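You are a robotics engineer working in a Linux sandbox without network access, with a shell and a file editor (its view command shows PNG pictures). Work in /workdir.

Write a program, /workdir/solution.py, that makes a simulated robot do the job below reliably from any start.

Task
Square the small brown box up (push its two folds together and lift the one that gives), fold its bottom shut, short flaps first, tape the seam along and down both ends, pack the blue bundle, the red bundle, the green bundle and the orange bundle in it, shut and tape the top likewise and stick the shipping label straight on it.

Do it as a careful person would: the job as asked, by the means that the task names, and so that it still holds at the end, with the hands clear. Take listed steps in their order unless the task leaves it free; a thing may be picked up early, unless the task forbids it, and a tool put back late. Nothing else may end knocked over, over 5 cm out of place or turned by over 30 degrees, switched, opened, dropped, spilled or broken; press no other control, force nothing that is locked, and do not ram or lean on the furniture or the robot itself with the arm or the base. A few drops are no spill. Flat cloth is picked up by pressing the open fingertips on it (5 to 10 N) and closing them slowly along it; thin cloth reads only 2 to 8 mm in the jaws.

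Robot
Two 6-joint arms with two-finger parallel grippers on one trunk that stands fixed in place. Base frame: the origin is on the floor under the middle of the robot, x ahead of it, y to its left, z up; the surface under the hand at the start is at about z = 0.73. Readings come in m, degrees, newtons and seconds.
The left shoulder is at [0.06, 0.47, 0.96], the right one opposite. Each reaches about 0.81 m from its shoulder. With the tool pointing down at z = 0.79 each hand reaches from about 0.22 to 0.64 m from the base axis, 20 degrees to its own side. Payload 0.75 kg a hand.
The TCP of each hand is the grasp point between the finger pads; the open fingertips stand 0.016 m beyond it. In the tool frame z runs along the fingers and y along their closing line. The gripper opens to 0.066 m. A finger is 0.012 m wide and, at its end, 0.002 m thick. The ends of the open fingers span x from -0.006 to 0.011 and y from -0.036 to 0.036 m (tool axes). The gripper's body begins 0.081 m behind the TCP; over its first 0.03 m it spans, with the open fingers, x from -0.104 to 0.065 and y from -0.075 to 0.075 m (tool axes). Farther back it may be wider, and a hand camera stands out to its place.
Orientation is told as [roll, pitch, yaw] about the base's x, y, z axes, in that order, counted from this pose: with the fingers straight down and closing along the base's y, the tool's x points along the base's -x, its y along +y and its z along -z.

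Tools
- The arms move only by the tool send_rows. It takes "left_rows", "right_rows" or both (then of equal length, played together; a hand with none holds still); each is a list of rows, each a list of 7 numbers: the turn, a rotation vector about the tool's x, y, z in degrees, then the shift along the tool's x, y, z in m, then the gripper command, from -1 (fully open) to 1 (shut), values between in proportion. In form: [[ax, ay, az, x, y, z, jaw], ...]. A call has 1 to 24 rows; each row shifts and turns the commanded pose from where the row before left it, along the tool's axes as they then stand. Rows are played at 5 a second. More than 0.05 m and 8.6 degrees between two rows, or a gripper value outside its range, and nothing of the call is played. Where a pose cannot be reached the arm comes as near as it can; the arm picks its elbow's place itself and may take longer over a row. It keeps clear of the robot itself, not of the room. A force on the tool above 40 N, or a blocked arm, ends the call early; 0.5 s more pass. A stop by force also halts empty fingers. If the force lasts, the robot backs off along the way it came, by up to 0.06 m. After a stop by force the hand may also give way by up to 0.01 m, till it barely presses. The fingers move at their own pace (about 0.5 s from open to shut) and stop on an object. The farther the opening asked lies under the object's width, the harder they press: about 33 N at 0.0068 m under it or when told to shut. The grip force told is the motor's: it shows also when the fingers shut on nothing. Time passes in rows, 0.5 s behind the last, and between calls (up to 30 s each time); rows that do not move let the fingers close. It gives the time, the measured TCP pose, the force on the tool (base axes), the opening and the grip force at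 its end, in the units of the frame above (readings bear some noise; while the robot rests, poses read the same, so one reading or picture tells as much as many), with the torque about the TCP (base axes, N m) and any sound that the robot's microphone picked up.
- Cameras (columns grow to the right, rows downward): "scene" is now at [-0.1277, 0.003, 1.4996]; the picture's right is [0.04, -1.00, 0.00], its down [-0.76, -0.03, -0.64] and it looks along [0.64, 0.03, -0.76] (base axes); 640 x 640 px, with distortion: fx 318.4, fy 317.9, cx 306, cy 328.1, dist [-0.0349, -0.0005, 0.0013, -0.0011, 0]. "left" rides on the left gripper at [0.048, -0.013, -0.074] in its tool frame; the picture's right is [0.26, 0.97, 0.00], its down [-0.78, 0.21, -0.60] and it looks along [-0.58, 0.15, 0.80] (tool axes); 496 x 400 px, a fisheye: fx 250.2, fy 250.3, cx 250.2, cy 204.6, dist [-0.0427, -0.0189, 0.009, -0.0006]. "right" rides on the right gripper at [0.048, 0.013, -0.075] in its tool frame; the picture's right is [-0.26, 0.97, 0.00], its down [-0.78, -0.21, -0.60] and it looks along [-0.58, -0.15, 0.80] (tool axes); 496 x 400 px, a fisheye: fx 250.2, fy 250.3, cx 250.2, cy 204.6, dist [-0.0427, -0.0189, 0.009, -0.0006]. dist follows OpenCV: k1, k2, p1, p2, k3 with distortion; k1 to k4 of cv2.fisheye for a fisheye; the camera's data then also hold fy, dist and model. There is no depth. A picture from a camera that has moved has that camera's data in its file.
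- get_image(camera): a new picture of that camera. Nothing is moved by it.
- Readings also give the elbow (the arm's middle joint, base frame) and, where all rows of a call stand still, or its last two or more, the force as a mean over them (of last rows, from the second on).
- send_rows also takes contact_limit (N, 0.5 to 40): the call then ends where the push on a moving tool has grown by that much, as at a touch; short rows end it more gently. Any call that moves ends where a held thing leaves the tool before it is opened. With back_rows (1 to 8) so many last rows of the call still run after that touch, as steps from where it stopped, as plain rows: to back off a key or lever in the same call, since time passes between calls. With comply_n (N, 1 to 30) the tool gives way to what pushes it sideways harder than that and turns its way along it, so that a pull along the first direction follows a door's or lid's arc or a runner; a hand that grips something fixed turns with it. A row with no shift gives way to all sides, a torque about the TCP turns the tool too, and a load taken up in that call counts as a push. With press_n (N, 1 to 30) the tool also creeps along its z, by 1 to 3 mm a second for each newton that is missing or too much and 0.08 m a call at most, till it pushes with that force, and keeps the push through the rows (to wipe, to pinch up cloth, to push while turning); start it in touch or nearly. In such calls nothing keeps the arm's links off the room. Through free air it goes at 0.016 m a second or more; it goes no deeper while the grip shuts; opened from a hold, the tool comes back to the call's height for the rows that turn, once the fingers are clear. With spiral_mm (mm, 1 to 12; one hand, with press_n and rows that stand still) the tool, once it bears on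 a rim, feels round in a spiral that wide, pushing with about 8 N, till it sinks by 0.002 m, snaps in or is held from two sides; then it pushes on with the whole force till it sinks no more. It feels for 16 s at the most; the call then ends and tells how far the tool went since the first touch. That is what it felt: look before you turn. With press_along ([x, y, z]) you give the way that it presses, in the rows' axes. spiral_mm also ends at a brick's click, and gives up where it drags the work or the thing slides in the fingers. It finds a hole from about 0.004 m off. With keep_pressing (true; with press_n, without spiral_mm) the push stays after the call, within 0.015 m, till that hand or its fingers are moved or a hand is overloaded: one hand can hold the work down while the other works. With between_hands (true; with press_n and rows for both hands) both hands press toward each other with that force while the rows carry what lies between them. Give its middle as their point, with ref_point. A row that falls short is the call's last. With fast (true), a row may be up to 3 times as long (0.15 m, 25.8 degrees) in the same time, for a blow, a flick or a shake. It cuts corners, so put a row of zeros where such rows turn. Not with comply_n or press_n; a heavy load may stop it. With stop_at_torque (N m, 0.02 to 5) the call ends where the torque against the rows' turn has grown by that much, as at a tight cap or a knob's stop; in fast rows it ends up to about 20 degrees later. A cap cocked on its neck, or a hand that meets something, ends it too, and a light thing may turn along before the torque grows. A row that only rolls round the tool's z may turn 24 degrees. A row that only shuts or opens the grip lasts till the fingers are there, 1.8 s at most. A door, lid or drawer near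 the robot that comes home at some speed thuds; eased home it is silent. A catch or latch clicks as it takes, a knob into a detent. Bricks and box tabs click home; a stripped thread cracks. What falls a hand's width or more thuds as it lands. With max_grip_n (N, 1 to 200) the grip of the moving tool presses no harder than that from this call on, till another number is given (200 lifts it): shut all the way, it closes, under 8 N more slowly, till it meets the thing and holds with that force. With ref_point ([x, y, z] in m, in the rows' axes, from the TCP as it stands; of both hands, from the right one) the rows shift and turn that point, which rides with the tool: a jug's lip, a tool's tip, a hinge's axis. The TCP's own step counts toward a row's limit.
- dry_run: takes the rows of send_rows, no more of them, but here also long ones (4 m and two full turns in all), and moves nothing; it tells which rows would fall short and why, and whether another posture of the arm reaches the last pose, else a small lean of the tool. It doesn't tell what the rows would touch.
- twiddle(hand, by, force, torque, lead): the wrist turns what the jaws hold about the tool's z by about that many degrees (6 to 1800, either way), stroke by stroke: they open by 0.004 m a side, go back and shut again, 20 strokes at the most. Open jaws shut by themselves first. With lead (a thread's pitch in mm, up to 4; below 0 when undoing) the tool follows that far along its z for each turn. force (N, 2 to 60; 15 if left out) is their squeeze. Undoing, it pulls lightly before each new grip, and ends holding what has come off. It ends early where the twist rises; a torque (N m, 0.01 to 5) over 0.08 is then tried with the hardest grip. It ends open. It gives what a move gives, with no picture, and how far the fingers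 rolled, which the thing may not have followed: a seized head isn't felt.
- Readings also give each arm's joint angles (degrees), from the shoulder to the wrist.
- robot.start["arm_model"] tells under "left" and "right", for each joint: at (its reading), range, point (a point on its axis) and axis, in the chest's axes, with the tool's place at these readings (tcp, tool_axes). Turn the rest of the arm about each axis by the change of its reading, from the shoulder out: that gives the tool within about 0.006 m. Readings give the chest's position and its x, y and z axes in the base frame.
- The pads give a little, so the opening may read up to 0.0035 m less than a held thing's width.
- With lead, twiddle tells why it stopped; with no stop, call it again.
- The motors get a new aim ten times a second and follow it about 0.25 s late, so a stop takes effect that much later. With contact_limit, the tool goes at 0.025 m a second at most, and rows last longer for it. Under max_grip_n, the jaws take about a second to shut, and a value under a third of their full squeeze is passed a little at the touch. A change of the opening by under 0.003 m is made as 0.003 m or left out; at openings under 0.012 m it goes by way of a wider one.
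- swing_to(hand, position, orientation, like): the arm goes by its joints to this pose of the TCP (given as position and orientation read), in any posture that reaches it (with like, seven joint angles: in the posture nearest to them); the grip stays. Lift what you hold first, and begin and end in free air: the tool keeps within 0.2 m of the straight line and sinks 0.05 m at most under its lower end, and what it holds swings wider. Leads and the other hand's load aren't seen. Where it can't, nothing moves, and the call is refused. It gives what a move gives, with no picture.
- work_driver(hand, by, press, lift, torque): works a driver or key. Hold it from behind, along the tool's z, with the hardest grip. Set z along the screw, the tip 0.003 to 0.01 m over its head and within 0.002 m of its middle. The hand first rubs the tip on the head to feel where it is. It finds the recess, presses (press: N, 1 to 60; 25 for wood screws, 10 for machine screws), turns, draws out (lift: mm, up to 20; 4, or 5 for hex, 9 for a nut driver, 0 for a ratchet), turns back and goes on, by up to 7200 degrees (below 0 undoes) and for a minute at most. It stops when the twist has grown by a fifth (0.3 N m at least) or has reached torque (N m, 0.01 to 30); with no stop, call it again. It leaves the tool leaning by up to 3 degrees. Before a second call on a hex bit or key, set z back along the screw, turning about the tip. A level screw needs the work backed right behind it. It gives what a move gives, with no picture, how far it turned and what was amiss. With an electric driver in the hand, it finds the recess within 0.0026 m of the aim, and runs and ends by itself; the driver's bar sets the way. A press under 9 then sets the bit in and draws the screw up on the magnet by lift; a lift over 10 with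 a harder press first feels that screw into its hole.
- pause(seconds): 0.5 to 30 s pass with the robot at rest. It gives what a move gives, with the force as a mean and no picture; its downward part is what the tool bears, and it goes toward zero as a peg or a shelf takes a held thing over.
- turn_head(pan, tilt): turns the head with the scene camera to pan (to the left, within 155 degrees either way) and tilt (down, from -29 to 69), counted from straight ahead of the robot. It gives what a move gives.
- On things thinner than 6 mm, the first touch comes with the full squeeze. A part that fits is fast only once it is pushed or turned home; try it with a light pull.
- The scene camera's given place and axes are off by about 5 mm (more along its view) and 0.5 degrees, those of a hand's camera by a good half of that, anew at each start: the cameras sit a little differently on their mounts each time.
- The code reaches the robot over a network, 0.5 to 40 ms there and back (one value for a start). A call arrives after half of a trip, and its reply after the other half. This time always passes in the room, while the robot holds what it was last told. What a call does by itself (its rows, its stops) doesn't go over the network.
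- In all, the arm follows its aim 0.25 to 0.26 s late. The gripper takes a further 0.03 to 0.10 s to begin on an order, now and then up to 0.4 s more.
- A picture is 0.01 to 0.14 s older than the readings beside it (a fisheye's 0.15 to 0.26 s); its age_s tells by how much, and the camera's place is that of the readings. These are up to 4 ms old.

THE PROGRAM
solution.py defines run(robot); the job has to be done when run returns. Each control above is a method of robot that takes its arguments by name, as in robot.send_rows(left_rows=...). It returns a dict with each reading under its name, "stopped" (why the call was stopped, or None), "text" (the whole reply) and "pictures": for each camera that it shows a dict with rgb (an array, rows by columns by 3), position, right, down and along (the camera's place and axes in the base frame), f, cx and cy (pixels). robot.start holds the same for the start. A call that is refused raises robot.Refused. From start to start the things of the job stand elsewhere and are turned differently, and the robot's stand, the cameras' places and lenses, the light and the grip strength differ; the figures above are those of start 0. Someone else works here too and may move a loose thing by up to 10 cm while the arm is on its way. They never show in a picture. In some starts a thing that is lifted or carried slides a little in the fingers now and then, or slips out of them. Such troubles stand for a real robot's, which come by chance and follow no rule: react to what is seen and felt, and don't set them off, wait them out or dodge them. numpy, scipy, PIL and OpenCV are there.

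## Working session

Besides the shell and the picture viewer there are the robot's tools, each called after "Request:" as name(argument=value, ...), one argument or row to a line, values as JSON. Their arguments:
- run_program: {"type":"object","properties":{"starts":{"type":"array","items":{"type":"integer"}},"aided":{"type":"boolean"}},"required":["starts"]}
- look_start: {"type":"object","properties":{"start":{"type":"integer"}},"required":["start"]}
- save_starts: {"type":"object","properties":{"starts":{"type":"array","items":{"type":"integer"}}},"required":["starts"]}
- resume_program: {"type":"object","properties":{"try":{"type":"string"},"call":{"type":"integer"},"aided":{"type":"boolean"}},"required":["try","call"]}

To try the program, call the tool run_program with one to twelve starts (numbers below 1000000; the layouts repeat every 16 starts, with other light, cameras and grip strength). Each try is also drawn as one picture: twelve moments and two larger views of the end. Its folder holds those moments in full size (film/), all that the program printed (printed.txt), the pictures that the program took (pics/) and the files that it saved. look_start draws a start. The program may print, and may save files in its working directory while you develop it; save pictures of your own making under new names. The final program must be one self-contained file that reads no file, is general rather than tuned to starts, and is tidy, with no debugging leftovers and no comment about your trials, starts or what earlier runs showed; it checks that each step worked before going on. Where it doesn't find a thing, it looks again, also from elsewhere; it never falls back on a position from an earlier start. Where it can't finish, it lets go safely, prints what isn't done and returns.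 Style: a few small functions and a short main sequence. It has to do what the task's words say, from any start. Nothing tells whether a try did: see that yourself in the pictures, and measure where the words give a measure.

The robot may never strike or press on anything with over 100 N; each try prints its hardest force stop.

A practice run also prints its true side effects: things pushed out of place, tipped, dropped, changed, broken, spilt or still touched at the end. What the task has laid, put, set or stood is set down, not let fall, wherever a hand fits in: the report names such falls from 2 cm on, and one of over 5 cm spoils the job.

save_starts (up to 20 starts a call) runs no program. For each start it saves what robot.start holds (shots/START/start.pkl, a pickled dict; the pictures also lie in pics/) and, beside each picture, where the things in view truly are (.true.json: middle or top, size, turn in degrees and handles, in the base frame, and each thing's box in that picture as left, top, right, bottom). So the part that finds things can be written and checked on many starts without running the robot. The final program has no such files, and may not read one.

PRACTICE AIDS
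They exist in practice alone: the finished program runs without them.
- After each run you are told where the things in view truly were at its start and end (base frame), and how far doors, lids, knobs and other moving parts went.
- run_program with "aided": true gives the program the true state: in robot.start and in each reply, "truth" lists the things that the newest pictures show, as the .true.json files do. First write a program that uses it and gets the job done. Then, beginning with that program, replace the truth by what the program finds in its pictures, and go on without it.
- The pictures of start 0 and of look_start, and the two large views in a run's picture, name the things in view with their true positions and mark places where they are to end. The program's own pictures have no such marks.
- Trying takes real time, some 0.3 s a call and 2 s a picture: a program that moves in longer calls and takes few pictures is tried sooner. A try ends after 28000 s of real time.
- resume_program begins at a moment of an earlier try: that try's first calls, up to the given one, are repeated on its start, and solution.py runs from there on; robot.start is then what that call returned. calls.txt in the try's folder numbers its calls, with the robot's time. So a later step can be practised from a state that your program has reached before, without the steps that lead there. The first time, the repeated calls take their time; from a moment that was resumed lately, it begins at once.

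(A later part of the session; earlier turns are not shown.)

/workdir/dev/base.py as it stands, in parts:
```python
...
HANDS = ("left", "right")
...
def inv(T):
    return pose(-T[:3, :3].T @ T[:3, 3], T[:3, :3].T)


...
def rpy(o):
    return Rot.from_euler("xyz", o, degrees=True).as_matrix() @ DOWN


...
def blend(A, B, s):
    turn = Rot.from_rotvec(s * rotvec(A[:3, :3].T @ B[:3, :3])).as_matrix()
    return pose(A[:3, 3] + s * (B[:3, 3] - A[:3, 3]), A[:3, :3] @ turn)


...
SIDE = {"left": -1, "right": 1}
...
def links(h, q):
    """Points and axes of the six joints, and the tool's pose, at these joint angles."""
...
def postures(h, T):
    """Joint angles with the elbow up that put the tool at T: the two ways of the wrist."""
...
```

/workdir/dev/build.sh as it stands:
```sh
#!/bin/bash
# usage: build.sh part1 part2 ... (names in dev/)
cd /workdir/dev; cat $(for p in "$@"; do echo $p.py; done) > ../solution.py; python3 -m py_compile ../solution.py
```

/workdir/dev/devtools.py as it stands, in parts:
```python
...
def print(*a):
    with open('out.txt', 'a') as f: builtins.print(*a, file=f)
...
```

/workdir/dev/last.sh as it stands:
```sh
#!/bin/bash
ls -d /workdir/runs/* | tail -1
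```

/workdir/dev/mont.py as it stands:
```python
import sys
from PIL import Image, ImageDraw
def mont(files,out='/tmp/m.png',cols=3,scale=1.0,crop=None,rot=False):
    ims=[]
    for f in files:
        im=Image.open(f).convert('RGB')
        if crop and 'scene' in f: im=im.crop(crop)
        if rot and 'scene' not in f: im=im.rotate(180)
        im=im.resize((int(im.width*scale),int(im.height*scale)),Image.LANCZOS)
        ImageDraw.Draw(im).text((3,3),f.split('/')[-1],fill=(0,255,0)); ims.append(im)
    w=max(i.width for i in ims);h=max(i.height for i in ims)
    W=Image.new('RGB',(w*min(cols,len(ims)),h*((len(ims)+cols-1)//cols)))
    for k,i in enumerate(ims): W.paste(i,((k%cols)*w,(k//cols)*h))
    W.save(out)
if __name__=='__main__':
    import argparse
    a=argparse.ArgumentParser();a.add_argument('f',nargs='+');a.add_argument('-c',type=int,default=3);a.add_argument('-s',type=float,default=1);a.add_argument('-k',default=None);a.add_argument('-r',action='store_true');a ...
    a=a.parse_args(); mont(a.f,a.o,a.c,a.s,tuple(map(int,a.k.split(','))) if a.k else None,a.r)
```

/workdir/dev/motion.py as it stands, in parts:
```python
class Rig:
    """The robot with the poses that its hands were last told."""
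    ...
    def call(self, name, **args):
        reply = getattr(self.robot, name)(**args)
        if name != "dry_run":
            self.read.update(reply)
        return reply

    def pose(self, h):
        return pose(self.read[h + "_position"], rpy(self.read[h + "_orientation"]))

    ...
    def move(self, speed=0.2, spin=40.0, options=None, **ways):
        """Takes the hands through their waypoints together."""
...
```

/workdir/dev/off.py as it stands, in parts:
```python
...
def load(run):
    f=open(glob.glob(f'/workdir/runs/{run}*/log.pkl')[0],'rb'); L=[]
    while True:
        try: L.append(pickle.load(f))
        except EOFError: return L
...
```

```bash
cd /workdir; D=$(dev/last.sh); cut -c1-190 $D/out.txt; python3 dev/mont.py $(ls $D/pics/*.png | sed -n '4,$p' | grep -v scene) $(ls $D/pics/*scene.png | tail -6) -r -k 100,180,596,580 -s 0.8 -c 4
```

```text
[3]  l t=7.2 p=[0.436  0.1481 0.7816] o=[  0.6  -0.2 -89.9] lag=[-6.  -0.1 -5.6] F=[ 1.4 -0.8  2.8] open=0.066 q=[ 40.7  41.2  82.2  -0.4  56.  -49. ]
[3]  r t=7.2 p=[ 0.4327 -0.2721  0.7834] o=[ -1.2 -26.1  91. ] lag=[-2.7 -6.7 -8.9] F=[-3.  -1.   9.6] open=0.0657 q=[  16.5   28.6  112.1   42.1   38.5 -107.6]
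   STOP 4 stopped in row 1 (left hand): the force on the tool changed by as much as was asked; the commanded pose now lies on the row's line, as far along as the tool got
[4] table l t=9.6 p=[0.4347 0.1481 0.7457] o=[  0.4   0.  -89.9] lag=[0. 0. 0.] F=[-1.1  0.7  1.2] open=0.066 q=[ 40.8  45.3  82.3  -0.4  52.1 -48.9]
   STOP 6 stopped in row 1 (right hand): the force on the tool changed by as much as was asked; the commanded pose now lies on the row's line, as far along as the tool got
[6] table r t=11.5 p=[ 0.4341 -0.2715  0.7828] o=[ -1.8 -26.5  91.5] lag=[0. 0. 0.] F=[-0.7  0.   0.9] open=0.0657 q=[  16.5   28.8  112.    43.1   38.3 -108.9]
   STOP 11 stopped in row 2 (right hand): the force on the tool changed by as much as was asked; the commanded pose now lies on the row's line, as far along as the tool got
[11] push l t=14.2 p=[0.4345 0.1482 0.7457] o=[  0.4   0.  -89.9] lag=[ 0.2 -0.1  2. ] F=[ 1.9 -1.7 -0.6] open=0.066 q=[ 40.8  45.3  82.3  -0.4  52.1 -48.9]
[11] push r t=14.2 p=[ 0.4331 -0.2516  0.7861] o=[ -1.2 -26.2  90.8] lag=[0. 0. 0.] F=[ 1.6  1.6 -0.5] open=0.066 q=[  19.4   29.   110.6   41.7   38.1 -104. ]
   truth {'right wall': 2.0, 'left wall': 2.0, 'back wall': 178.0, 'right b': -0.0, 'left b': 0.0, 'back b': 0.0, 'left t': 0.0, 'right t': -0.0, 'front b': 0.0} [([0.446, 0.022, 0.732], -90
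[15] th5 l t=15.3 p=[0.4345 0.1483 0.7457] o=[  0.4   0.  -89.9] lag=[ 0.2 -0.2  2. ] F=[ 1.3 -1.3 -1.4] open=0.066 q=[ 40.8  45.3  82.3  -0.4  52.1 -48.9]
[15] th5 r t=15.3 p=[ 0.4294 -0.253   0.7899] o=[  0.1 -25.7  90.2] lag=[3.7 6.9 9.7] F=[-0.9 -0.1 -5.7] open=0.066 q=[  19.4   28.4  110.5   40.1   39.4 -101.9]
   truth {'left wall': 2.0, 'right wall': 2.0, 'back wall': 178.0, 'right b': -0.0, 'left b': 0.0, 'back b': 0.0, 'left t': 0.0, 'front b': 0.0, 'right t': -0.0} [([0.446, 0.022, 0.732], -90
[17] th10 l t=16.3 p=[0.4345 0.1483 0.7457] o=[  0.4   0.  -89.9] lag=[ 0.2 -0.2  2. ] F=[ 1.5 -1.2 -0.2] open=0.066 q=[ 40.8  45.3  82.3  -0.4  52.1 -48.9]
[17] th10 r t=16.3 p=[ 0.4291 -0.2495  0.803 ] o=[  0.1 -25.7  90.1] lag=[ 4.   6.1 10. ] F=[-0.9 -0.5 -4.3] open=0.066 q=[ 19.9  26.6 110.1  38.5  40.9 -99.4]
   truth {'left wall': 2.0, 'right wall': 2.0, 'back wall': 178.0, 'left b': 0.0, 'right b': -0.0, 'back b': 0.0, 'left t': 0.0, 'front b': 0.0, 'right t': -0.0} [([0.446, 0.022, 0.732], -90
[20] th20 l t=17.6 p=[0.4345 0.1483 0.7457] o=[  0.4   0.  -89.8] lag=[ 0.2 -0.2  2. ] F=[ 1.7 -1.2 -0.9] open=0.066 q=[ 40.8  45.3  82.3  -0.4  52.1 -48.9]
[20] th20 r t=17.6 p=[ 0.4286 -0.2409  0.829 ] o=[  0.1 -25.7  90.2] lag=[ 4.5  6.7 10.1] F=[ 0.1 -0.2 -4.7] open=0.066 q=[ 21.1  23.5 108.9  35.7  43.9 -94.5]
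   truth {'left wall': 2.0, 'right wall': 2.0, 'left b': 0.0, 'back wall': 178.0, 'right b': -0.0, 'left t': 0.0, 'front b': 0.0, 'back b': 0.0, 'right t': -0.0} [([0.446, 0.022, 0.732], -90
[22] th30 l t=18.8 p=[0.4344 0.1483 0.7457] o=[  0.4   0.  -89.8] lag=[ 0.3 -0.2  2. ] F=[ 1.2 -1.9  0. ] open=0.066 q=[ 40.8  45.3  82.3  -0.4  52.1 -48.9]
[22] th30 r t=18.8 p=[ 0.4294 -0.2266  0.8531] o=[  0.1 -25.6  90.2] lag=[ 3.7  6.1 10.5] F=[ 0.3 -0.5 -5.3] open=0.066 q=[ 23.1  21.5 106.4  33.1  46.8 -89.1]
   truth {'left wall': 2.0, 'left b': 0.0, 'right wall': 2.0, 'back wall': 178.0, 'left t': 0.0, 'right b': -0.0, 'front b': 0.0, 'back b': 0.0, 'front t': 0.0} [([0.446, 0.022, 0.732], -90.
[25] th45 l t=20.4 p=[0.4344 0.1483 0.7457] o=[  0.4   0.  -89.8] lag=[ 0.3 -0.2  2. ] F=[ 0.1 -1.1  0.7] open=0.066 q=[ 40.8  45.3  82.3  -0.4  52.1 -48.9]
[25] th45 r t=20.4 p=[ 0.4297 -0.1993  0.8846] o=[  0.1 -25.4  90.2] lag=[ 3.4  7.1 11.1] F=[ 0.9 -0.6 -4.5] open=0.066 q=[ 26.5  19.9 101.6  29.8  50.7 -81.3]
   truth {'left wall': 2.0, 'left b': 0.0, 'left t': 0.0, 'right wall': 2.0, 'front b': 0.0, 'back wall': 178.0, 'front t': 0.0, 'right b': -0.0, 'back b': 0.0} [([0.446, 0.022, 0.732], -90.
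[27] th60 l t=22.0 p=[0.4344 0.1484 0.7457] o=[  0.4   0.  -89.8] lag=[ 0.3 -0.3  2. ] F=[ 1.7 -1.3  1. ] open=0.066 q=[ 40.8  45.3  82.4  -0.4  52.1 -48.9]
[27] th60 r t=22.0 p=[ 0.4311 -0.163   0.9155] o=[ -0.8 -25.7  90.6] lag=[2.  6.6 4.8] F=[-3.9 -3.  -2.3] open=0.066 q=[ 30.8  19.9  95.1  26.9  53.9 -73.6]
   truth {'left wall': 2.0, 'left b': 0.0, 'left t': 0.0, 'front b': 0.0, 'front t': 0.0, 'back wall': 178.0, 'right wall': 2.0, 'back b': 0.0, 'right b': -0.0} [([0.446, 0.022, 0.732], -90.
```

View /tmp/m.png

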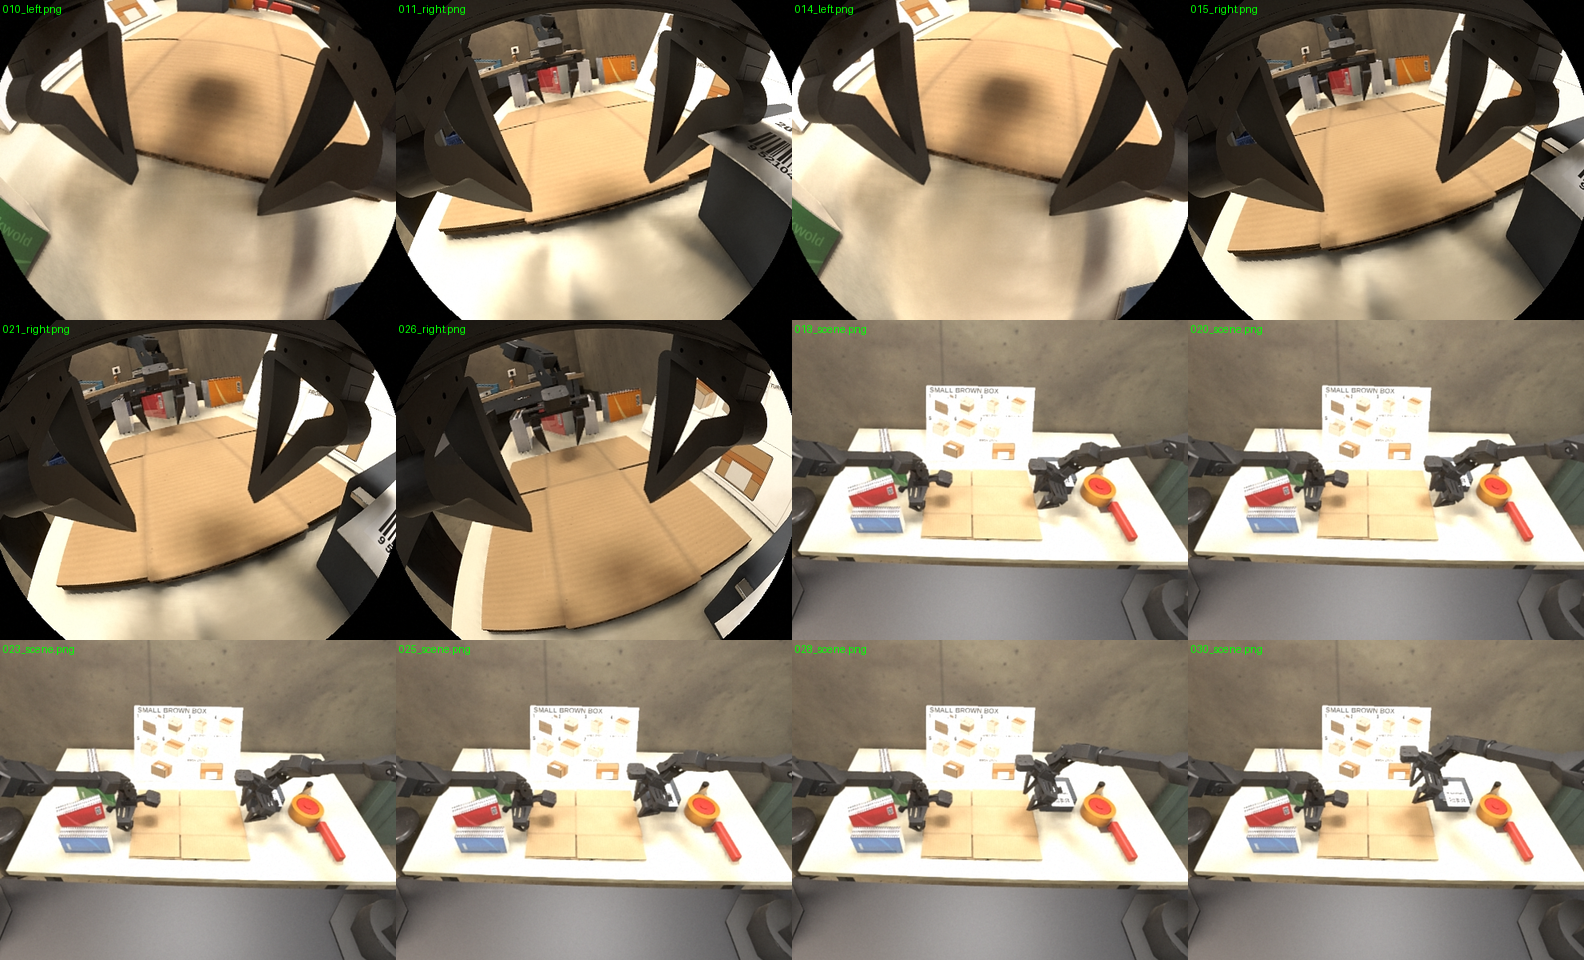

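```bash
cd /workdir; cat > /tmp/t.py <<'EOF'
exec(open('/workdir/dev/off.py').read())
def nearest(h,T,q):
    c=postures(h,T); return min(c,key=lambda a:np.abs(a-q).sum())
data=[]
for run in ['003_start2','003_start15','004_start2']:
  L=load(run)
  for k,e in enumerate(L):
    if e['name']!='send_rows' or e['read']['stopped']: continue
    for h in HANDS:
        if h+'_rows' not in e['args']: continue
        qm=np.delete(e['read'][h+'_joint angles'],2)
        Tm=pose(e['read'][h+'_position'],rpy(e['read'][h+'_orientation']))
        qm=nearest(h,Tm,qm); T=e['told'][h]
        if T[2,3]<0.79: continue
        qc=nearest(h,T,qm)
        row=e['args'][h+'_rows'][-1]; step=pose(row[3:6],Rot.from_rotvec(np.radians(row[:3])).as_matrix())
        qp=nearest(h,T@inv(step),qm)
        P,A,_=links(h,qm); reach=np.hypot(*(P[3]-P[0])[:2]);
        data.append((run,h,qc-qm,qc-qp,qm,reach))
for j in range(6):
    print('joint',j)
    for run in ['003_start2','003_start15']:
      for h in HANDS:
        D=[(d[3][j],d[2][j]) for d in data if d[0]==run and d[1]==h]
        print(' ',run[4:],h[0],' '.join(f'{a:.1f}:{b:.2f}' for a,b in sorted(D) if abs(a)>0.01))
EOF
python3 /tmp/t.py
```

```text
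joint 0
  start2 l -7.9:-0.47 -5.2:-0.41 -3.2:-0.01 -2.4:-0.16 -1.9:-0.17 -1.8:-0.41 -1.7:-0.32 -1.1:-0.44 -0.5:-0.43 -0.4:-0.32 1.4:0.15 1.4:0.29 1.4:0.21 1.6:0.04 2.1:0.01 2.7:-0.05 3.7:0.06 7.7:0.00
  start2 r -7.0:0.32 -6.9:0.01 -6.4:-0.36 -5.8:0.56 -3.7:0.06 -2.8:0.11 -1.2:-0.26 -0.5:-0.37 -0.0:-0.01 0.9:0.22 1.5:0.37 1.6:0.35 1.8:0.20 1.9:0.08 2.0:0.33 3.3:0.18 3.3:0.21 3.6:0.27 4.1:-0.03
  start15 l -7.9:-0.35 -5.2:-0.33 -3.2:0.04 -2.4:-0.17 -1.9:-0.38 -1.8:-0.45 -1.1:-0.23 -0.5:-0.23 -0.4:-0.21 -0.1:-0.65 1.4:0.16 1.4:0.31 1.4:0.22 1.6:0.12 2.1:0.02 2.7:-0.15 3.7:-0.12 7.7:-0.20
  start15 r -7.0:0.81 -6.9:0.33 -6.4:-0.18 -5.8:0.86 -3.7:0.21 -2.8:0.10 -1.2:0.03 -0.5:-0.26 0.1:0.20 0.9:0.41 1.5:0.53 1.6:0.73 1.8:0.31 1.9:0.37 2.0:0.40 3.3:-0.04 3.3:0.67 3.6:0.07 4.1:-0.03
joint 1
  start2 l -5.3:-1.57 -3.0:-0.99 -2.6:-0.63 -2.6:-0.37 -2.4:-0.39 -2.2:-0.94 -0.6:-1.83 -0.3:0.09 0.9:-0.29 1.0:-0.05 2.2:0.09 3.4:0.44 4.5:0.04 5.1:-0.33 5.4:0.31 7.7:0.03 8.8:0.85 11.0:-0.20
  start2 r -5.4:0.23 -5.2:-0.77 -5.0:-0.43 -2.8:0.15 -2.3:-0.65 -2.2:-0.37 -1.3:-0.90 -0.6:-0.80 0.4:0.36 1.8:0.40 2.1:0.77 3.9:-0.52 4.1:0.58 4.2:0.73 4.8:0.53 4.9:0.53 5.1:0.55 5.4:0.52 6.2:0.02
  start15 l -5.3:-1.42 -3.0:-0.80 -2.6:-0.67 -2.5:-0.20 -2.4:-0.64 -2.2:-0.86 -0.6:-1.63 -0.3:0.21 0.9:-0.42 1.0:-0.35 2.2:0.17 3.4:0.24 4.5:-0.01 5.1:0.05 5.4:0.50 7.7:-0.00 8.8:0.68 11.0:-0.20
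  start15 r -5.4:-0.15 -5.2:-0.72 -5.0:-0.04 -2.9:0.08 -2.3:-0.49 -2.2:-0.20 -1.3:-0.66 -0.6:-0.40 0.4:0.96 1.8:0.44 2.1:1.19 3.9:1.26 4.1:0.62 4.2:0.51 4.8:0.94 4.9:1.07 5.1:0.83 5.4:0.96 6.2:0.53
joint 2
  start2 l -18.5:0.19 -10.5:-0.07 -9.1:-1.01 -9.0:0.19 -6.7:-0.33 -5.6:-0.20 -4.7:-1.14 -2.5:-1.25 -1.1:-0.47 -0.6:0.53 -0.5:0.02 1.0:0.39 1.5:1.12 3.5:0.54 4.3:0.79 4.6:0.47 6.1:0.87 6.3:1.19
  start2 r -10.8:0.03 -8.6:-0.51 -8.2:-0.66 -7.4:-0.77 -6.0:-0.76 -5.9:-0.98 -5.6:-1.14 -4.6:1.58 -3.1:-0.49 -1.9:-0.32 -0.6:-0.48 0.2:-0.39 1.2:-0.48 1.2:0.60 1.4:0.47 3.1:0.55 3.7:0.21 6.4:0.44 7.0:0.38
  start15 l -18.5:0.28 -10.5:-0.18 -9.1:-1.44 -9.0:-0.77 -6.7:-0.18 -5.6:-0.20 -4.7:-1.01 -2.5:-1.49 -1.1:-0.72 -0.6:0.74 -0.5:-0.11 0.7:0.24 1.5:0.62 3.5:0.67 4.3:0.61 4.6:0.25 6.1:0.52 6.3:1.05
  start15 r -10.8:-0.86 -8.6:-1.49 -8.2:-0.78 -7.4:-1.33 -6.0:-1.65 -5.9:-1.73 -5.6:-0.48 -4.6:-1.89 -3.1:-1.34 -1.9:-0.74 -0.6:-0.52 0.6:-0.50 1.2:0.37 1.2:0.20 1.4:0.24 3.1:0.25 3.7:0.36 6.4:0.17 7.0:0.31
joint 3
  start2 l -7.4:0.37 -6.0:-0.16 -6.0:0.06 -5.9:0.41 -5.7:-0.24 -3.7:0.26 -2.8:-0.00 -0.9:-0.45 0.0:0.09 1.7:0.68 1.9:0.17 2.0:0.35 3.5:1.35 3.5:0.68 3.7:0.82 4.4:1.19 5.2:0.90 9.8:0.42
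  start2 r -6.2:-0.68 -5.1:-0.43 -4.6:-0.36 -3.9:-0.64 -3.8:-0.31 -1.0:-0.28 -0.6:-0.25 0.1:-0.58 0.2:0.23 0.5:-0.41 0.8:-0.35 1.6:-0.65 1.8:-0.38 3.0:0.25 3.6:0.65 4.0:-0.16 4.3:-1.05 7.6:0.04 8.6:-0.46
  start15 l -7.4:0.81 -6.0:0.04 -6.0:0.49 -5.9:0.78 -5.7:0.02 -3.7:0.41 -2.8:0.10 -0.9:-0.26 1.7:1.02 1.9:0.82 2.0:0.49 3.5:1.07 3.5:0.95 3.7:0.73 4.4:1.25 5.2:0.81 9.8:0.51
  start15 r -6.2:-0.90 -5.1:-0.91 -4.6:-0.64 -3.9:-1.09 -3.8:-0.48 -1.0:-0.32 -0.6:0.02 0.1:0.35 0.1:-0.87 0.5:-0.38 0.8:-0.40 1.6:-0.68 1.8:-0.69 3.0:-0.12 3.6:0.04 4.0:0.07 4.3:-0.33 7.6:-0.45 8.6:-0.74
joint 4
  start2 l -5.0:-0.73 -3.2:-0.52 -3.1:-0.14 -2.2:-0.78 -1.4:0.03 0.5:-0.02 1.5:0.27 1.9:0.49 2.2:-0.35 3.0:-0.19 3.5:0.26 4.6:0.16 5.3:0.29 5.5:-0.31 5.7:0.67 7.7:0.04 12.4:0.19
  start2 r -5.8:-0.32 -4.6:-0.55 -3.3:-0.39 -2.8:-0.04 -1.9:-0.23 -1.8:-0.32 -0.0:-0.23 0.5:0.03 1.0:-1.11 1.5:-0.11 1.8:0.17 2.1:0.54 2.6:0.42 4.2:0.29 5.5:0.48 5.9:0.18 6.3:-0.01 7.9:-0.29 9.3:0.19
  start15 l -5.0:-0.34 -3.2:-0.43 -3.1:0.14 -2.2:-0.45 -1.4:0.07 0.5:0.34 1.7:0.43 1.9:0.67 2.2:-0.18 3.0:-0.31 3.5:0.53 4.6:0.64 5.3:0.10 5.5:0.37 5.7:0.73 7.7:-0.01 12.4:-0.24
  start15 r -5.8:-0.65 -4.6:-0.39 -3.3:-0.73 -2.8:0.40 -1.9:-0.75 -1.8:-0.06 -0.0:0.03 0.5:-0.12 1.0:0.73 1.5:0.23 1.8:0.69 2.1:-0.04 2.2:0.66 4.2:0.32 5.6:0.78 5.9:0.20 6.3:0.47 7.9:0.14 9.3:0.22
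joint 5
  start2 l -14.1:-0.51 -13.5:-0.83 -11.1:-0.47 -9.2:-0.48 -6.2:-1.24 -4.1:-0.77 -3.4:-0.53 -1.7:-0.21 -1.3:-0.29 -0.7:-0.96 1.7:0.38 3.3:0.09 4.9:-0.29 5.0:0.48 7.2:0.29 10.3:0.25 12.6:0.54 12.7:-0.10
  start2 r -10.3:-0.11 -9.5:-0.54 -9.2:-0.22 -7.8:0.68 -6.9:0.05 -5.6:-0.58 -4.4:-0.60 -3.9:0.78 -3.8:-0.73 -3.5:-0.35 -2.5:-0.80 -2.1:-0.06 -0.2:-0.30 1.4:0.89 3.6:-0.08 4.1:0.60 6.1:0.45 11.2:0.68 14.7:0.87
  start15 l -14.1:-0.25 -13.5:-0.42 -11.1:-0.91 -9.2:-0.19 -6.2:-0.82 -4.1:-0.91 -3.4:-0.41 -1.3:-0.26 -0.7:-0.65 -0.1:-0.53 1.7:0.25 3.3:-0.47 4.9:-0.16 5.0:0.29 7.2:0.55 10.3:0.69 12.6:-0.08 12.7:-0.03
  start15 r -10.3:0.17 -9.5:-0.35 -9.2:0.80 -7.8:0.80 -7.0:0.71 -5.6:0.04 -4.4:-0.02 -3.9:0.17 -3.8:-0.59 -3.5:-0.18 -2.5:-0.44 -2.1:-0.46 -0.4:-0.39 1.4:1.37 3.6:0.48 4.1:0.15 6.1:0.19 11.2:0.54 14.7:1.45
```

```bash
cd /workdir; cat > dev/e4.py <<'EOF'
def run(robot):
    r = Rig(robot)
    rng=np.random.default_rng(2)
    r.move(left=P([0.3,0.4,1.1]), right=P([0.3,-0.4,1.1]))
    for k in range(22):
        Q={}
        for h in HANDS:
            s=SIDE[h]
            while True:
                p=np.array([rng.uniform(0.25,0.7),-s*rng.uniform(0.17,0.6),rng.uniform(0.98,1.15)])
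                R=rpy([s*rng.uniform(-15,50),rng.uniform(-50,20),s*rng.uniform(-50,110)])
                T=pose(p,R)
                ok=all(len(postures(h,B)) and abs(postures(h,B)[0][3])<120 and 25<postures(h,B)[0][4]<115 and postures(h,B)[0][2]>25 and abs(postures(h,B)[0][5])<160 for B in [blend(r.told[h],T,k) for k in np.linspace(0.05,1,10)])
                if ok: break
            Q[h]=postures(h,T)[0]
        r.move(**{h:links(h,Q[h])[2] for h in HANDS})
        d=rng.choice([-1,1],6)*2.5
        sp=[0.02,0.05,0.1][k%3]
        for m in (1,-1,0):
            r.move(**{h:[links(h,Q[h]+m*d)[2]] for h in HANDS},speed=sp,spin=sp*200)
            if m==0: r.call('pause',seconds=2)
EOF
dev/build.sh base motion devtools e4
```

```text
(no output)
```

Request:
run_program(
  starts=[6,9],
)

```text
start 6: the program ran to its end; ended at 269 s after 112 calls; force stops 0; side effects: none; picture: runs/005_start6/film.png
truly, at the start (base frame, m): blue bundle middle [0.312, 0.346, 0.78], turned 113.0 degrees; small brown box inside top [0.391, 0.073, 0.816], turned -90.0 degrees; red bundle middle [0.409, 0.339, 0.78], turned 91.0 degrees; green bundle middle [0.501, 0.31, 0.78], turned -89.0 degrees; orange bundle middle [0.611, 0.317, 0.78], turned -138.0 degrees; shipping label middle [0.521, -0.29, 0.805], turned -90.0 degrees; small brown box back bottom flap middle [0.343, -0.092, 0.741], turned to 0.0 degrees (shut 90.0, open 0.0); small brown box front bottom flap middle [0.343, 0.073, 0.732], turned to 0.0 degrees (shut 90.0, open 0.0); small brown box back wall middle [0.446, -0.092, 0.741], turned to 178.0 degrees (shut 90.0, open 0.0); small brown box left bottom flap middle [0.347, 0.1, 0.739], turned to 0.0 degrees (shut 90.0, open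 0.0); small brown box left wall middle [0.446, 0.1, 0.739], turned to 2.0 degrees (shut 90.0, open 0.0); small brown box back top flap middle [0.549, -0.092, 0.741], turned to 0.0 degrees (shut 90.0, open 0.0); small brown box front top flap middle [0.549, 0.073, 0.732], turned to 0.0 degrees (shut 90.0, open 0.0); small brown box left top flap middle [0.545, 0.1, 0.739], turned to 0.0 degrees (shut 90.0, open 0.0); label feeder middle [0.547, -0.29, 0.767], turned -90.0 degrees; leaflet middle [0.735, -0.01, 0.863], turned -90.0 degrees
truly, at the end (base frame, m): blue bundle middle [0.312, 0.346, 0.78], turned 113.0 degrees; small brown box inside top [0.391, 0.073, 0.816], turned -90.0 degrees; red bundle middle [0.409, 0.339, 0.78], turned 91.0 degrees; green bundle middle [0.501, 0.31, 0.78], turned -89.0 degrees; orange bundle middle [0.611, 0.317, 0.78], turned -138.0 degrees; shipping label middle [0.521, -0.29, 0.805], turned -90.0 degrees; red tape gun middle [0.45, -0.443, 0.759], turned 5.0 degrees; label feeder middle [0.547, -0.29, 0.767], turned -90.0 degrees
truly, parts that move: small brown box back bottom flap turns from 90 (shut) to 0 (open) degrees: 0 at the start, 0 to 0 on the way, 0 at the end; small brown box front bottom flap turns from 90 (shut) to 0 (open) degrees: 0 at the start, 0 to 0 on the way, 0 at the end; small brown box back wall turns from 90 (shut) to 0 (open) degrees: 178 at the start, 178 to 178 on the way, 178 at the end; small brown box left bottom flap turns from 90 (shut) to 0 (open) degrees: 0 at the start, 0 to 0 on the way, 0 at the end; small brown box left wall turns from 90 (shut) to 0 (open) degrees: 2 at the start, 2 to 2 on the way, 2 at the end; small brown box back top flap turns from 90 (shut) to 0 (open)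 degrees: 0 at the start, 0 to 0 on the way, 0 at the end; small brown box front top flap turns from 90 (shut) to 0 (open) degrees: 0 at the start, 0 to 0 on the way, 0 at the end; small brown box left top flap turns from 90 (shut) to 0 (open) degrees: 0 at the start, 0 to 0 on the way, 0 at the end

start 9: the program ran to its end; ended at 270 s after 112 calls; force stops 0; side effects: none; picture: runs/005_start9/film.png
truly, at the start (base frame, m): blue bundle middle [0.337, 0.186, 0.78], turned 83.0 degrees; small brown box inside top [0.391, -0.028, 0.816], turned -90.0 degrees; red bundle middle [0.347, 0.302, 0.78], turned 174.0 degrees; green bundle middle [0.429, 0.176, 0.78], turned -106.0 degrees; orange bundle middle [0.631, 0.198, 0.78], turned -156.0 degrees; shipping label middle [0.521, -0.39, 0.805], turned -90.0 degrees; small brown box back bottom flap middle [0.343, -0.192, 0.741], turned to 0.0 degrees (shut 90.0, open 0.0); small brown box front bottom flap middle [0.343, -0.028, 0.732], turned to 0.0 degrees (shut 90.0, open 0.0); small brown box left bottom flap middle [0.347, 0.0, 0.739], turned to 0.0 degrees (shut 90.0, open 0.0); small brown box back wall middle [0.446, -0.192, 0.741], turned to 178.0 degrees (shut 90.0, open 0.0); small brown box left wall middle [0.446, 0.0, 0.739], turned to 2.0 degrees (shut 90.0, open 0.0); small brown box back top flap middle [0.549, -0.192, 0.741], turned to 0.0 degrees (shut 90.0, open 0.0); small brown box front top flap middle [0.549, -0.028, 0.732], turned to 0.0 degrees (shut 90.0, open 0.0); small brown box left top flap middle [0.545, 0.0, 0.739], turned to 0.0 degrees (shut 90.0, open 0.0); label feeder middle [0.547, -0.39, 0.767], turned -90.0 degrees; leaflet middle [0.735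, -0.11, 0.863], turned -90.0 degrees
truly, at the end (base frame, m): blue bundle middle [0.337, 0.186, 0.78], turned 83.0 degrees; small brown box inside top [0.391, -0.028, 0.816], turned -90.0 degrees; red bundle middle [0.347, 0.302, 0.78], turned 174.0 degrees; green bundle middle [0.429, 0.176, 0.78], turned -106.0 degrees; orange bundle middle [0.631, 0.198, 0.78], turned -156.0 degrees; shipping label middle [0.521, -0.39, 0.805], turned -90.0 degrees; red tape gun middle [0.45, -0.543, 0.759], turned 5.0 degrees; label feeder middle [0.547, -0.39, 0.767], turned -90.0 degrees
truly, parts that move: small brown box back bottom flap turns from 90 (shut) to 0 (open) degrees: 0 at the start, 0 to 0 on the way, 0 at the end; small brown box front bottom flap turns from 90 (shut) to 0 (open) degrees: 0 at the start, 0 to 0 on the way, 0 at the end; small brown box left bottom flap turns from 90 (shut) to 0 (open) degrees: 0 at the start, 0 to 0 on the way, 0 at the end; small brown box back wall turns from 90 (shut) to 0 (open) degrees: 178 at the start, 178 to 178 on the way, 178 at the end; small brown box left wall turns from 90 (shut) to 0 (open) degrees: 2 at the start, 2 to 2 on the way, 2 at the end; small brown box back top flap turns from 90 (shut) to 0 (open) degrees: 0 at the start, 0 to 0 on the way, 0 at the end; small brown box front top flap turns from 90 (shut) to 0 (open) degrees: 0 at the start, 0 to 0 on the way, 0 at the end; small brown box left top flap turns from 90 (shut) to 0 (open) degrees: 0 at the start, 0 to 0 on the way, 0 at the end
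```

```bash
cd /workdir; cat > /tmp/t.py <<'EOF'
exec(open('/workdir/dev/off.py').read())
import matplotlib
EOF
python3 /tmp/t.py 2>&1 | tail -1
cat > /tmp/t.py <<'EOF'
exec(open('/workdir/dev/off.py').read())
def nearest(h,T,q):
    c=postures(h,T); return min(c,key=lambda a:np.abs(a-q).sum())
def grav(h,q):
    P,A,T=links(h,q)
    pts=[P[2],P[3],P[3]+0.1*T[:3,2]]; last=[1,2,5]
    return np.array([[np.cross(c-P[j],-Z)@A[j]*(j<=l) for j in range(6)] for c,l in zip(pts,last)])
for run in ['005_start6','005_start9']:
  L=load(run)
  for h in HANDS:
    D=[];prev=None
    for k,e in enumerate(L):
        qm=np.delete(e['read'][h+'_joint angles'],2)
        Tm=pose(e['read'][h+'_position'],rpy(e['read'][h+'_orientation']))
        qm=nearest(h,Tm,qm); qc=nearest(h,e['told'][h],qm)
        P,A,T=links(h,qm)
        tau=np.array([np.cross(A[j],T[:3,3]-P[j])@e['read'][h+'_contact_force']+A[j]@e['read'][h+'_wrist_torque'] for j in range(6)])
        if prev is not None:
            dq=qc-prev[0]
            if np.all(np.abs(np.abs(dq)-5)<0.2): D.append((qc-qm,np.sign(dq),grav(h,qm),tau,len(e['args'][h+'_rows'])))
            if e['name']=='pause' and k<12: print('   creep',np.round(qm-prev[1],2))
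        prev=(qc,qm)
    print(run,h,len(D))
    for j in range(6):
        y=np.array([d[0][j] for d in D]); s=np.array([d[1][j] for d in D]); G=np.array([d[2][:,j] for d in D]); tau=np.array([d[3][j] for d in D])
        g=G@[0.9,1.0,1.2]
        M=np.c_[s,s*np.abs(g),g,np.ones(len(y))]; c=np.linalg.lstsq(M,y,rcond=None)[0]
        M2=np.c_[y,g,np.ones(len(y))]; c2=np.linalg.lstsq(M2,tau,rcond=None)[0]
        print('  j',j,'f,fl,g,c',np.round(c,2),'res',np.round((y-M@c).std(),2),'| tau/deg',np.round(c2,2),'res',np.round((tau-M2@c2).std(),2),'g range',np.round([g.min(),g.max()],2))
EOF
python3 /tmp/t.py
```

```text
ModuleNotFoundError: No module named 'matplotlib'
   creep [-0.02 -0.03  0.06  0.08  0.03 -0.02]
   creep [ 0.03 -0.07  0.    0.07 -0.12 -0.1 ]
005_start6 left 21
  j 0 f,fl,g,c [0.25 0.   0.   0.26] res 0.24 | tau/deg [-0.45  0.    0.22] res 0.49 g range [0. 0.]
  j 1 f,fl,g,c [-0.22  0.84 -0.96  0.33] res 0.19 | tau/deg [-1.38 -0.26  0.04] res 0.72 g range [0.39 1.39]
  j 2 f,fl,g,c [ 1.45 -1.47  2.7  -2.09] res 0.43 | tau/deg [-1.18 11.64 -7.63] res 1.08 g range [0.58 0.75]
  j 3 f,fl,g,c [ 0.13 -1.04  0.62 -0.7 ] res 0.38 | tau/deg [-0.21  2.02 -0.1 ] res 0.3 g range [-0.08  0.07]
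  j 4 f,fl,g,c [ 0.02  1.93 -1.32 -0.11] res 0.28 | tau/deg [-0.07  4.16  0.26] res 0.69 g range [-0.06  0.09]
  j 5 f,fl,g,c [ 0.24  0.   -0.    0.22] res 0.43 | tau/deg [-0.06  0.   -0.01] res 0.06 g range [-0.  0.]
   creep [ 0.03 -0.04  0.08  0.44  0.18 -0.17]
   creep [ 0.07 -0.1  -0.13  0.01 -0.03  0.14]
005_start6 right 21
  j 0 f,fl,g,c [0.31 0.   0.   0.69] res 0.26 | tau/deg [-0.21  0.    0.12] res 0.36 g range [0. 0.]
  j 1 f,fl,g,c [ 0.41  0.26 -1.32  0.94] res 0.27 | tau/deg [-0.98 -0.25  0.69] res 0.82 g range [0.14 1.48]
  j 2 f,fl,g,c [ 1.09 -1.01 -1.3   0.27] res 0.38 | tau/deg [-1.66  5.89 -4.36] res 1.26 g range [0.6  0.76]
  j 3 f,fl,g,c [ 0.2  -0.54 -0.29 -1.05] res 0.52 | tau/deg [-0.15  2.74 -0.11] res 0.31 g range [-0.07  0.07]
  j 4 f,fl,g,c [-0.28  6.79 -1.76 -0.04] res 0.44 | tau/deg [0.05 4.83 0.29] res 0.75 g range [-0.05  0.09]
  j 5 f,fl,g,c [ 0.17  0.   -0.    0.53] res 0.47 | tau/deg [-0.02  0.    0.  ] res 0.08 g range [-0.  0.]
   creep [ 0.02 -0.08  0.12 -0.   -0.04  0.02]
   creep [ 0.08 -0.03 -0.17  0.06 -0.02  0.09]
005_start9 left 21
  j 0 f,fl,g,c [0.29 0.   0.   0.45] res 0.27 | tau/deg [-0.37  0.    0.13] res 0.43 g range [0. 0.]
  j 1 f,fl,g,c [-0.48  1.09 -0.9   0.4 ] res 0.35 | tau/deg [-0.89  0.14  0.14] res 0.95 g range [0.39 1.39]
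  j 2 f,fl,g,c [ 1.55 -1.56  5.88 -4.39] res 0.53 | tau/deg [-1.36 14.29 -9.72] res 1.02 g range [0.57 0.75]
  j 3 f,fl,g,c [ 0.16 -0.32  3.63 -0.8 ] res 0.35 | tau/deg [-0.34  3.46 -0.29] res 0.29 g range [-0.08  0.07]
  j 4 f,fl,g,c [-0.18  8.27  1.65 -0.19] res 0.4 | tau/deg [0.19 1.41 0.33] res 0.74 g range [-0.06  0.09]
  j 5 f,fl,g,c [0.3  0.   0.   0.33] res 0.43 | tau/deg [-0.07  0.    0.01] res 0.07 g range [-0.  0.]
   creep [ 0.06 -0.01  0.02 -0.02  0.09 -0.02]
   creep [ 0.06 -0.03 -0.13 -0.07 -0.08  0.11]
005_start9 right 21
  j 0 f,fl,g,c [0.18 0.   0.   0.47] res 0.27 | tau/deg [-0.13  0.   -0.1 ] res 0.33 g range [0. 0.]
  j 1 f,fl,g,c [ 0.44  0.23 -1.23  0.73] res 0.24 | tau/deg [-0.85 -0.2   0.4 ] res 0.66 g range [0.15 1.48]
  j 2 f,fl,g,c [ 0.48 -0.22 -0.47 -0.04] res 0.4 | tau/deg [-1.44  3.47 -2.39] res 1.07 g range [0.6  0.76]
  j 3 f,fl,g,c [ 0.43 -3.09  0.85 -0.81] res 0.5 | tau/deg [-0.07  2.67 -0.08] res 0.21 g range [-0.07  0.07]
  j 4 f,fl,g,c [-0.22  8.24 -3.12 -0.13] res 0.28 | tau/deg [-0.19  1.85  0.16] res 0.73 g range [-0.05  0.09]
  j 5 f,fl,g,c [ 0.31  0.   -0.    0.32] res 0.5 | tau/deg [-0.06  0.    0.01] res 0.08 g range [-0.  0.]
```

```bash
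cd /workdir; cat > /tmp/t.py <<'EOF'
exec(open('/workdir/dev/off.py').read())
from scipy.optimize import least_squares
def nearest(h,T,q):
    c=postures(h,T); return min(c,key=lambda a:np.abs(a-q).sum())
def grav(h,q):
    P,A,T=links(h,q)
    pts=[P[2],P[3],P[3]+0.1*T[:3,2]]; last=[1,2,5]
    return np.array([[np.cross(c-P[j],-Z)@A[j]*(j<=l) for j in range(6)] for c,l in zip(pts,last)])
for run,s in [('005_start6',6),('005_start9',9)]:
  L=load(run); st=pickle.load(open(f'/workdir/shots/{s}/start.pkl','rb'))
  for h in HANDS:
    T0=pose(st[h+'_position'],rpy(st[h+'_orientation']))
    E=[]
    for k,e in enumerate(L):
        if e['name']!='send_rows': continue
        qm=np.delete(e['read'][h+'_joint angles'],2)
        qm=nearest(h,pose(e['read'][h+'_position'],rpy(e['read'][h+'_orientation'])),qm); qc=nearest(h,e['told'][h],qm)
        row=e['args'][h+'_rows'][-1]; step=pose(row[3:6],Rot.from_rotvec(np.radians(row[:3])).as_matrix())
        dq=qc-nearest(h,e['told'][h]@inv(step),qm)
        full=qc-E[-1][3] if E else qc*0
        E.append((e['told'][h],qm,dq,qc,np.all(np.abs(full)<5.5) and np.all(np.abs(full)>2),grav(h,qm).T@[0.9,1.0,1.2],full))
    E=[e for e in E if e[4]]
    def res(x,show=False):
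        D=pose(T0[:3,3]+x[:3],rpy(x[3:]))@inv(T0)
        Yv=np.array([nearest(h,D@e[0],e[1])-e[1] for e in E]); out=[]
        for j in range(6):
            sg=np.array([np.sign(e[2][j]) for e in E]); g=np.array([e[5][j] for e in E])
            M=np.c_[sg,sg*np.abs(g),g] if j not in(0,5) else np.c_[sg]
            c=np.linalg.lstsq(M,Yv[:,j],rcond=None)[0]; out.append(Yv[:,j]-M@c)
            if show: print('  j',j,np.round(c,2),'res',np.round(out[-1].std(),2), 'at mean g', np.round(c[0]+c[1]*np.abs(g).mean(),2) if len(c)>1 else '')
        return np.concatenate(out)
    x=least_squares(res,np.zeros(6),x_scale=[.001]*3+[.3]*3).x
    print(run,h,len(E),x); res(x,True)
EOF
python3 /tmp/t.py
```

```text
005_start6 left 66 [ 0.0001 -0.0003  0.0062 -0.0492  0.098   0.0683]
  j 0 [0.33] res 0.18 at mean g 
  j 1 [ 0.12  0.49 -1.05] res 0.15 at mean g 0.56
  j 2 [ 0.34  0.2  -0.85] res 0.28 at mean g 0.48
  j 3 [ 0.22 -1.14 -5.29] res 0.19 at mean g 0.17
  j 4 [ 0.14 -1.25 -3.01] res 0.24 at mean g 0.1
  j 5 [0.28] res 0.27 at mean g 
005_start6 right 66 [0.0017 0.0005 0.0119 0.019  0.1674 0.2988]
  j 0 [0.29] res 0.2 at mean g 
  j 1 [ 0.11  0.51 -0.97] res 0.26 at mean g 0.52
  j 2 [ 0.5  -0.06 -0.87] res 0.39 at mean g 0.46
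  j 3 [ 0.15 -0.12 -4.01] res 0.19 at mean g 0.15
  j 4 [ 0.16 -0.4  -2.77] res 0.29 at mean g 0.14
  j 5 [0.26] res 0.26 at mean g 
005_start9 left 66 [ 0.0011 -0.0011  0.0084 -0.2719  0.1747 -0.0662]
  j 0 [0.29] res 0.15 at mean g 
  j 1 [ 0.    0.67 -1.03] res 0.21 at mean g 0.59
  j 2 [ 1.58 -1.66 -0.78] res 0.42 at mean g 0.46
  j 3 [ 0.16  0.13 -3.73] res 0.2 at mean g 0.16
  j 4 [ 0.1   2.02 -3.72] res 0.28 at mean g 0.17
  j 5 [0.29] res 0.26 at mean g 
005_start9 right 66 [0.0022 0.0014 0.0098 0.0859 0.0086 0.084 ]
  j 0 [0.26] res 0.21 at mean g 
  j 1 [ 0.02  0.57 -1.06] res 0.25 at mean g 0.49
  j 2 [-0.07  0.72 -0.88] res 0.3 at mean g 0.41
  j 3 [ 0.14  1.22 -3.79] res 0.21 at mean g 0.18
  j 4 [ 0.18 -0.98 -4.37] res 0.25 at mean g 0.15
  j 5 [0.3] res 0.32 at mean g 
```

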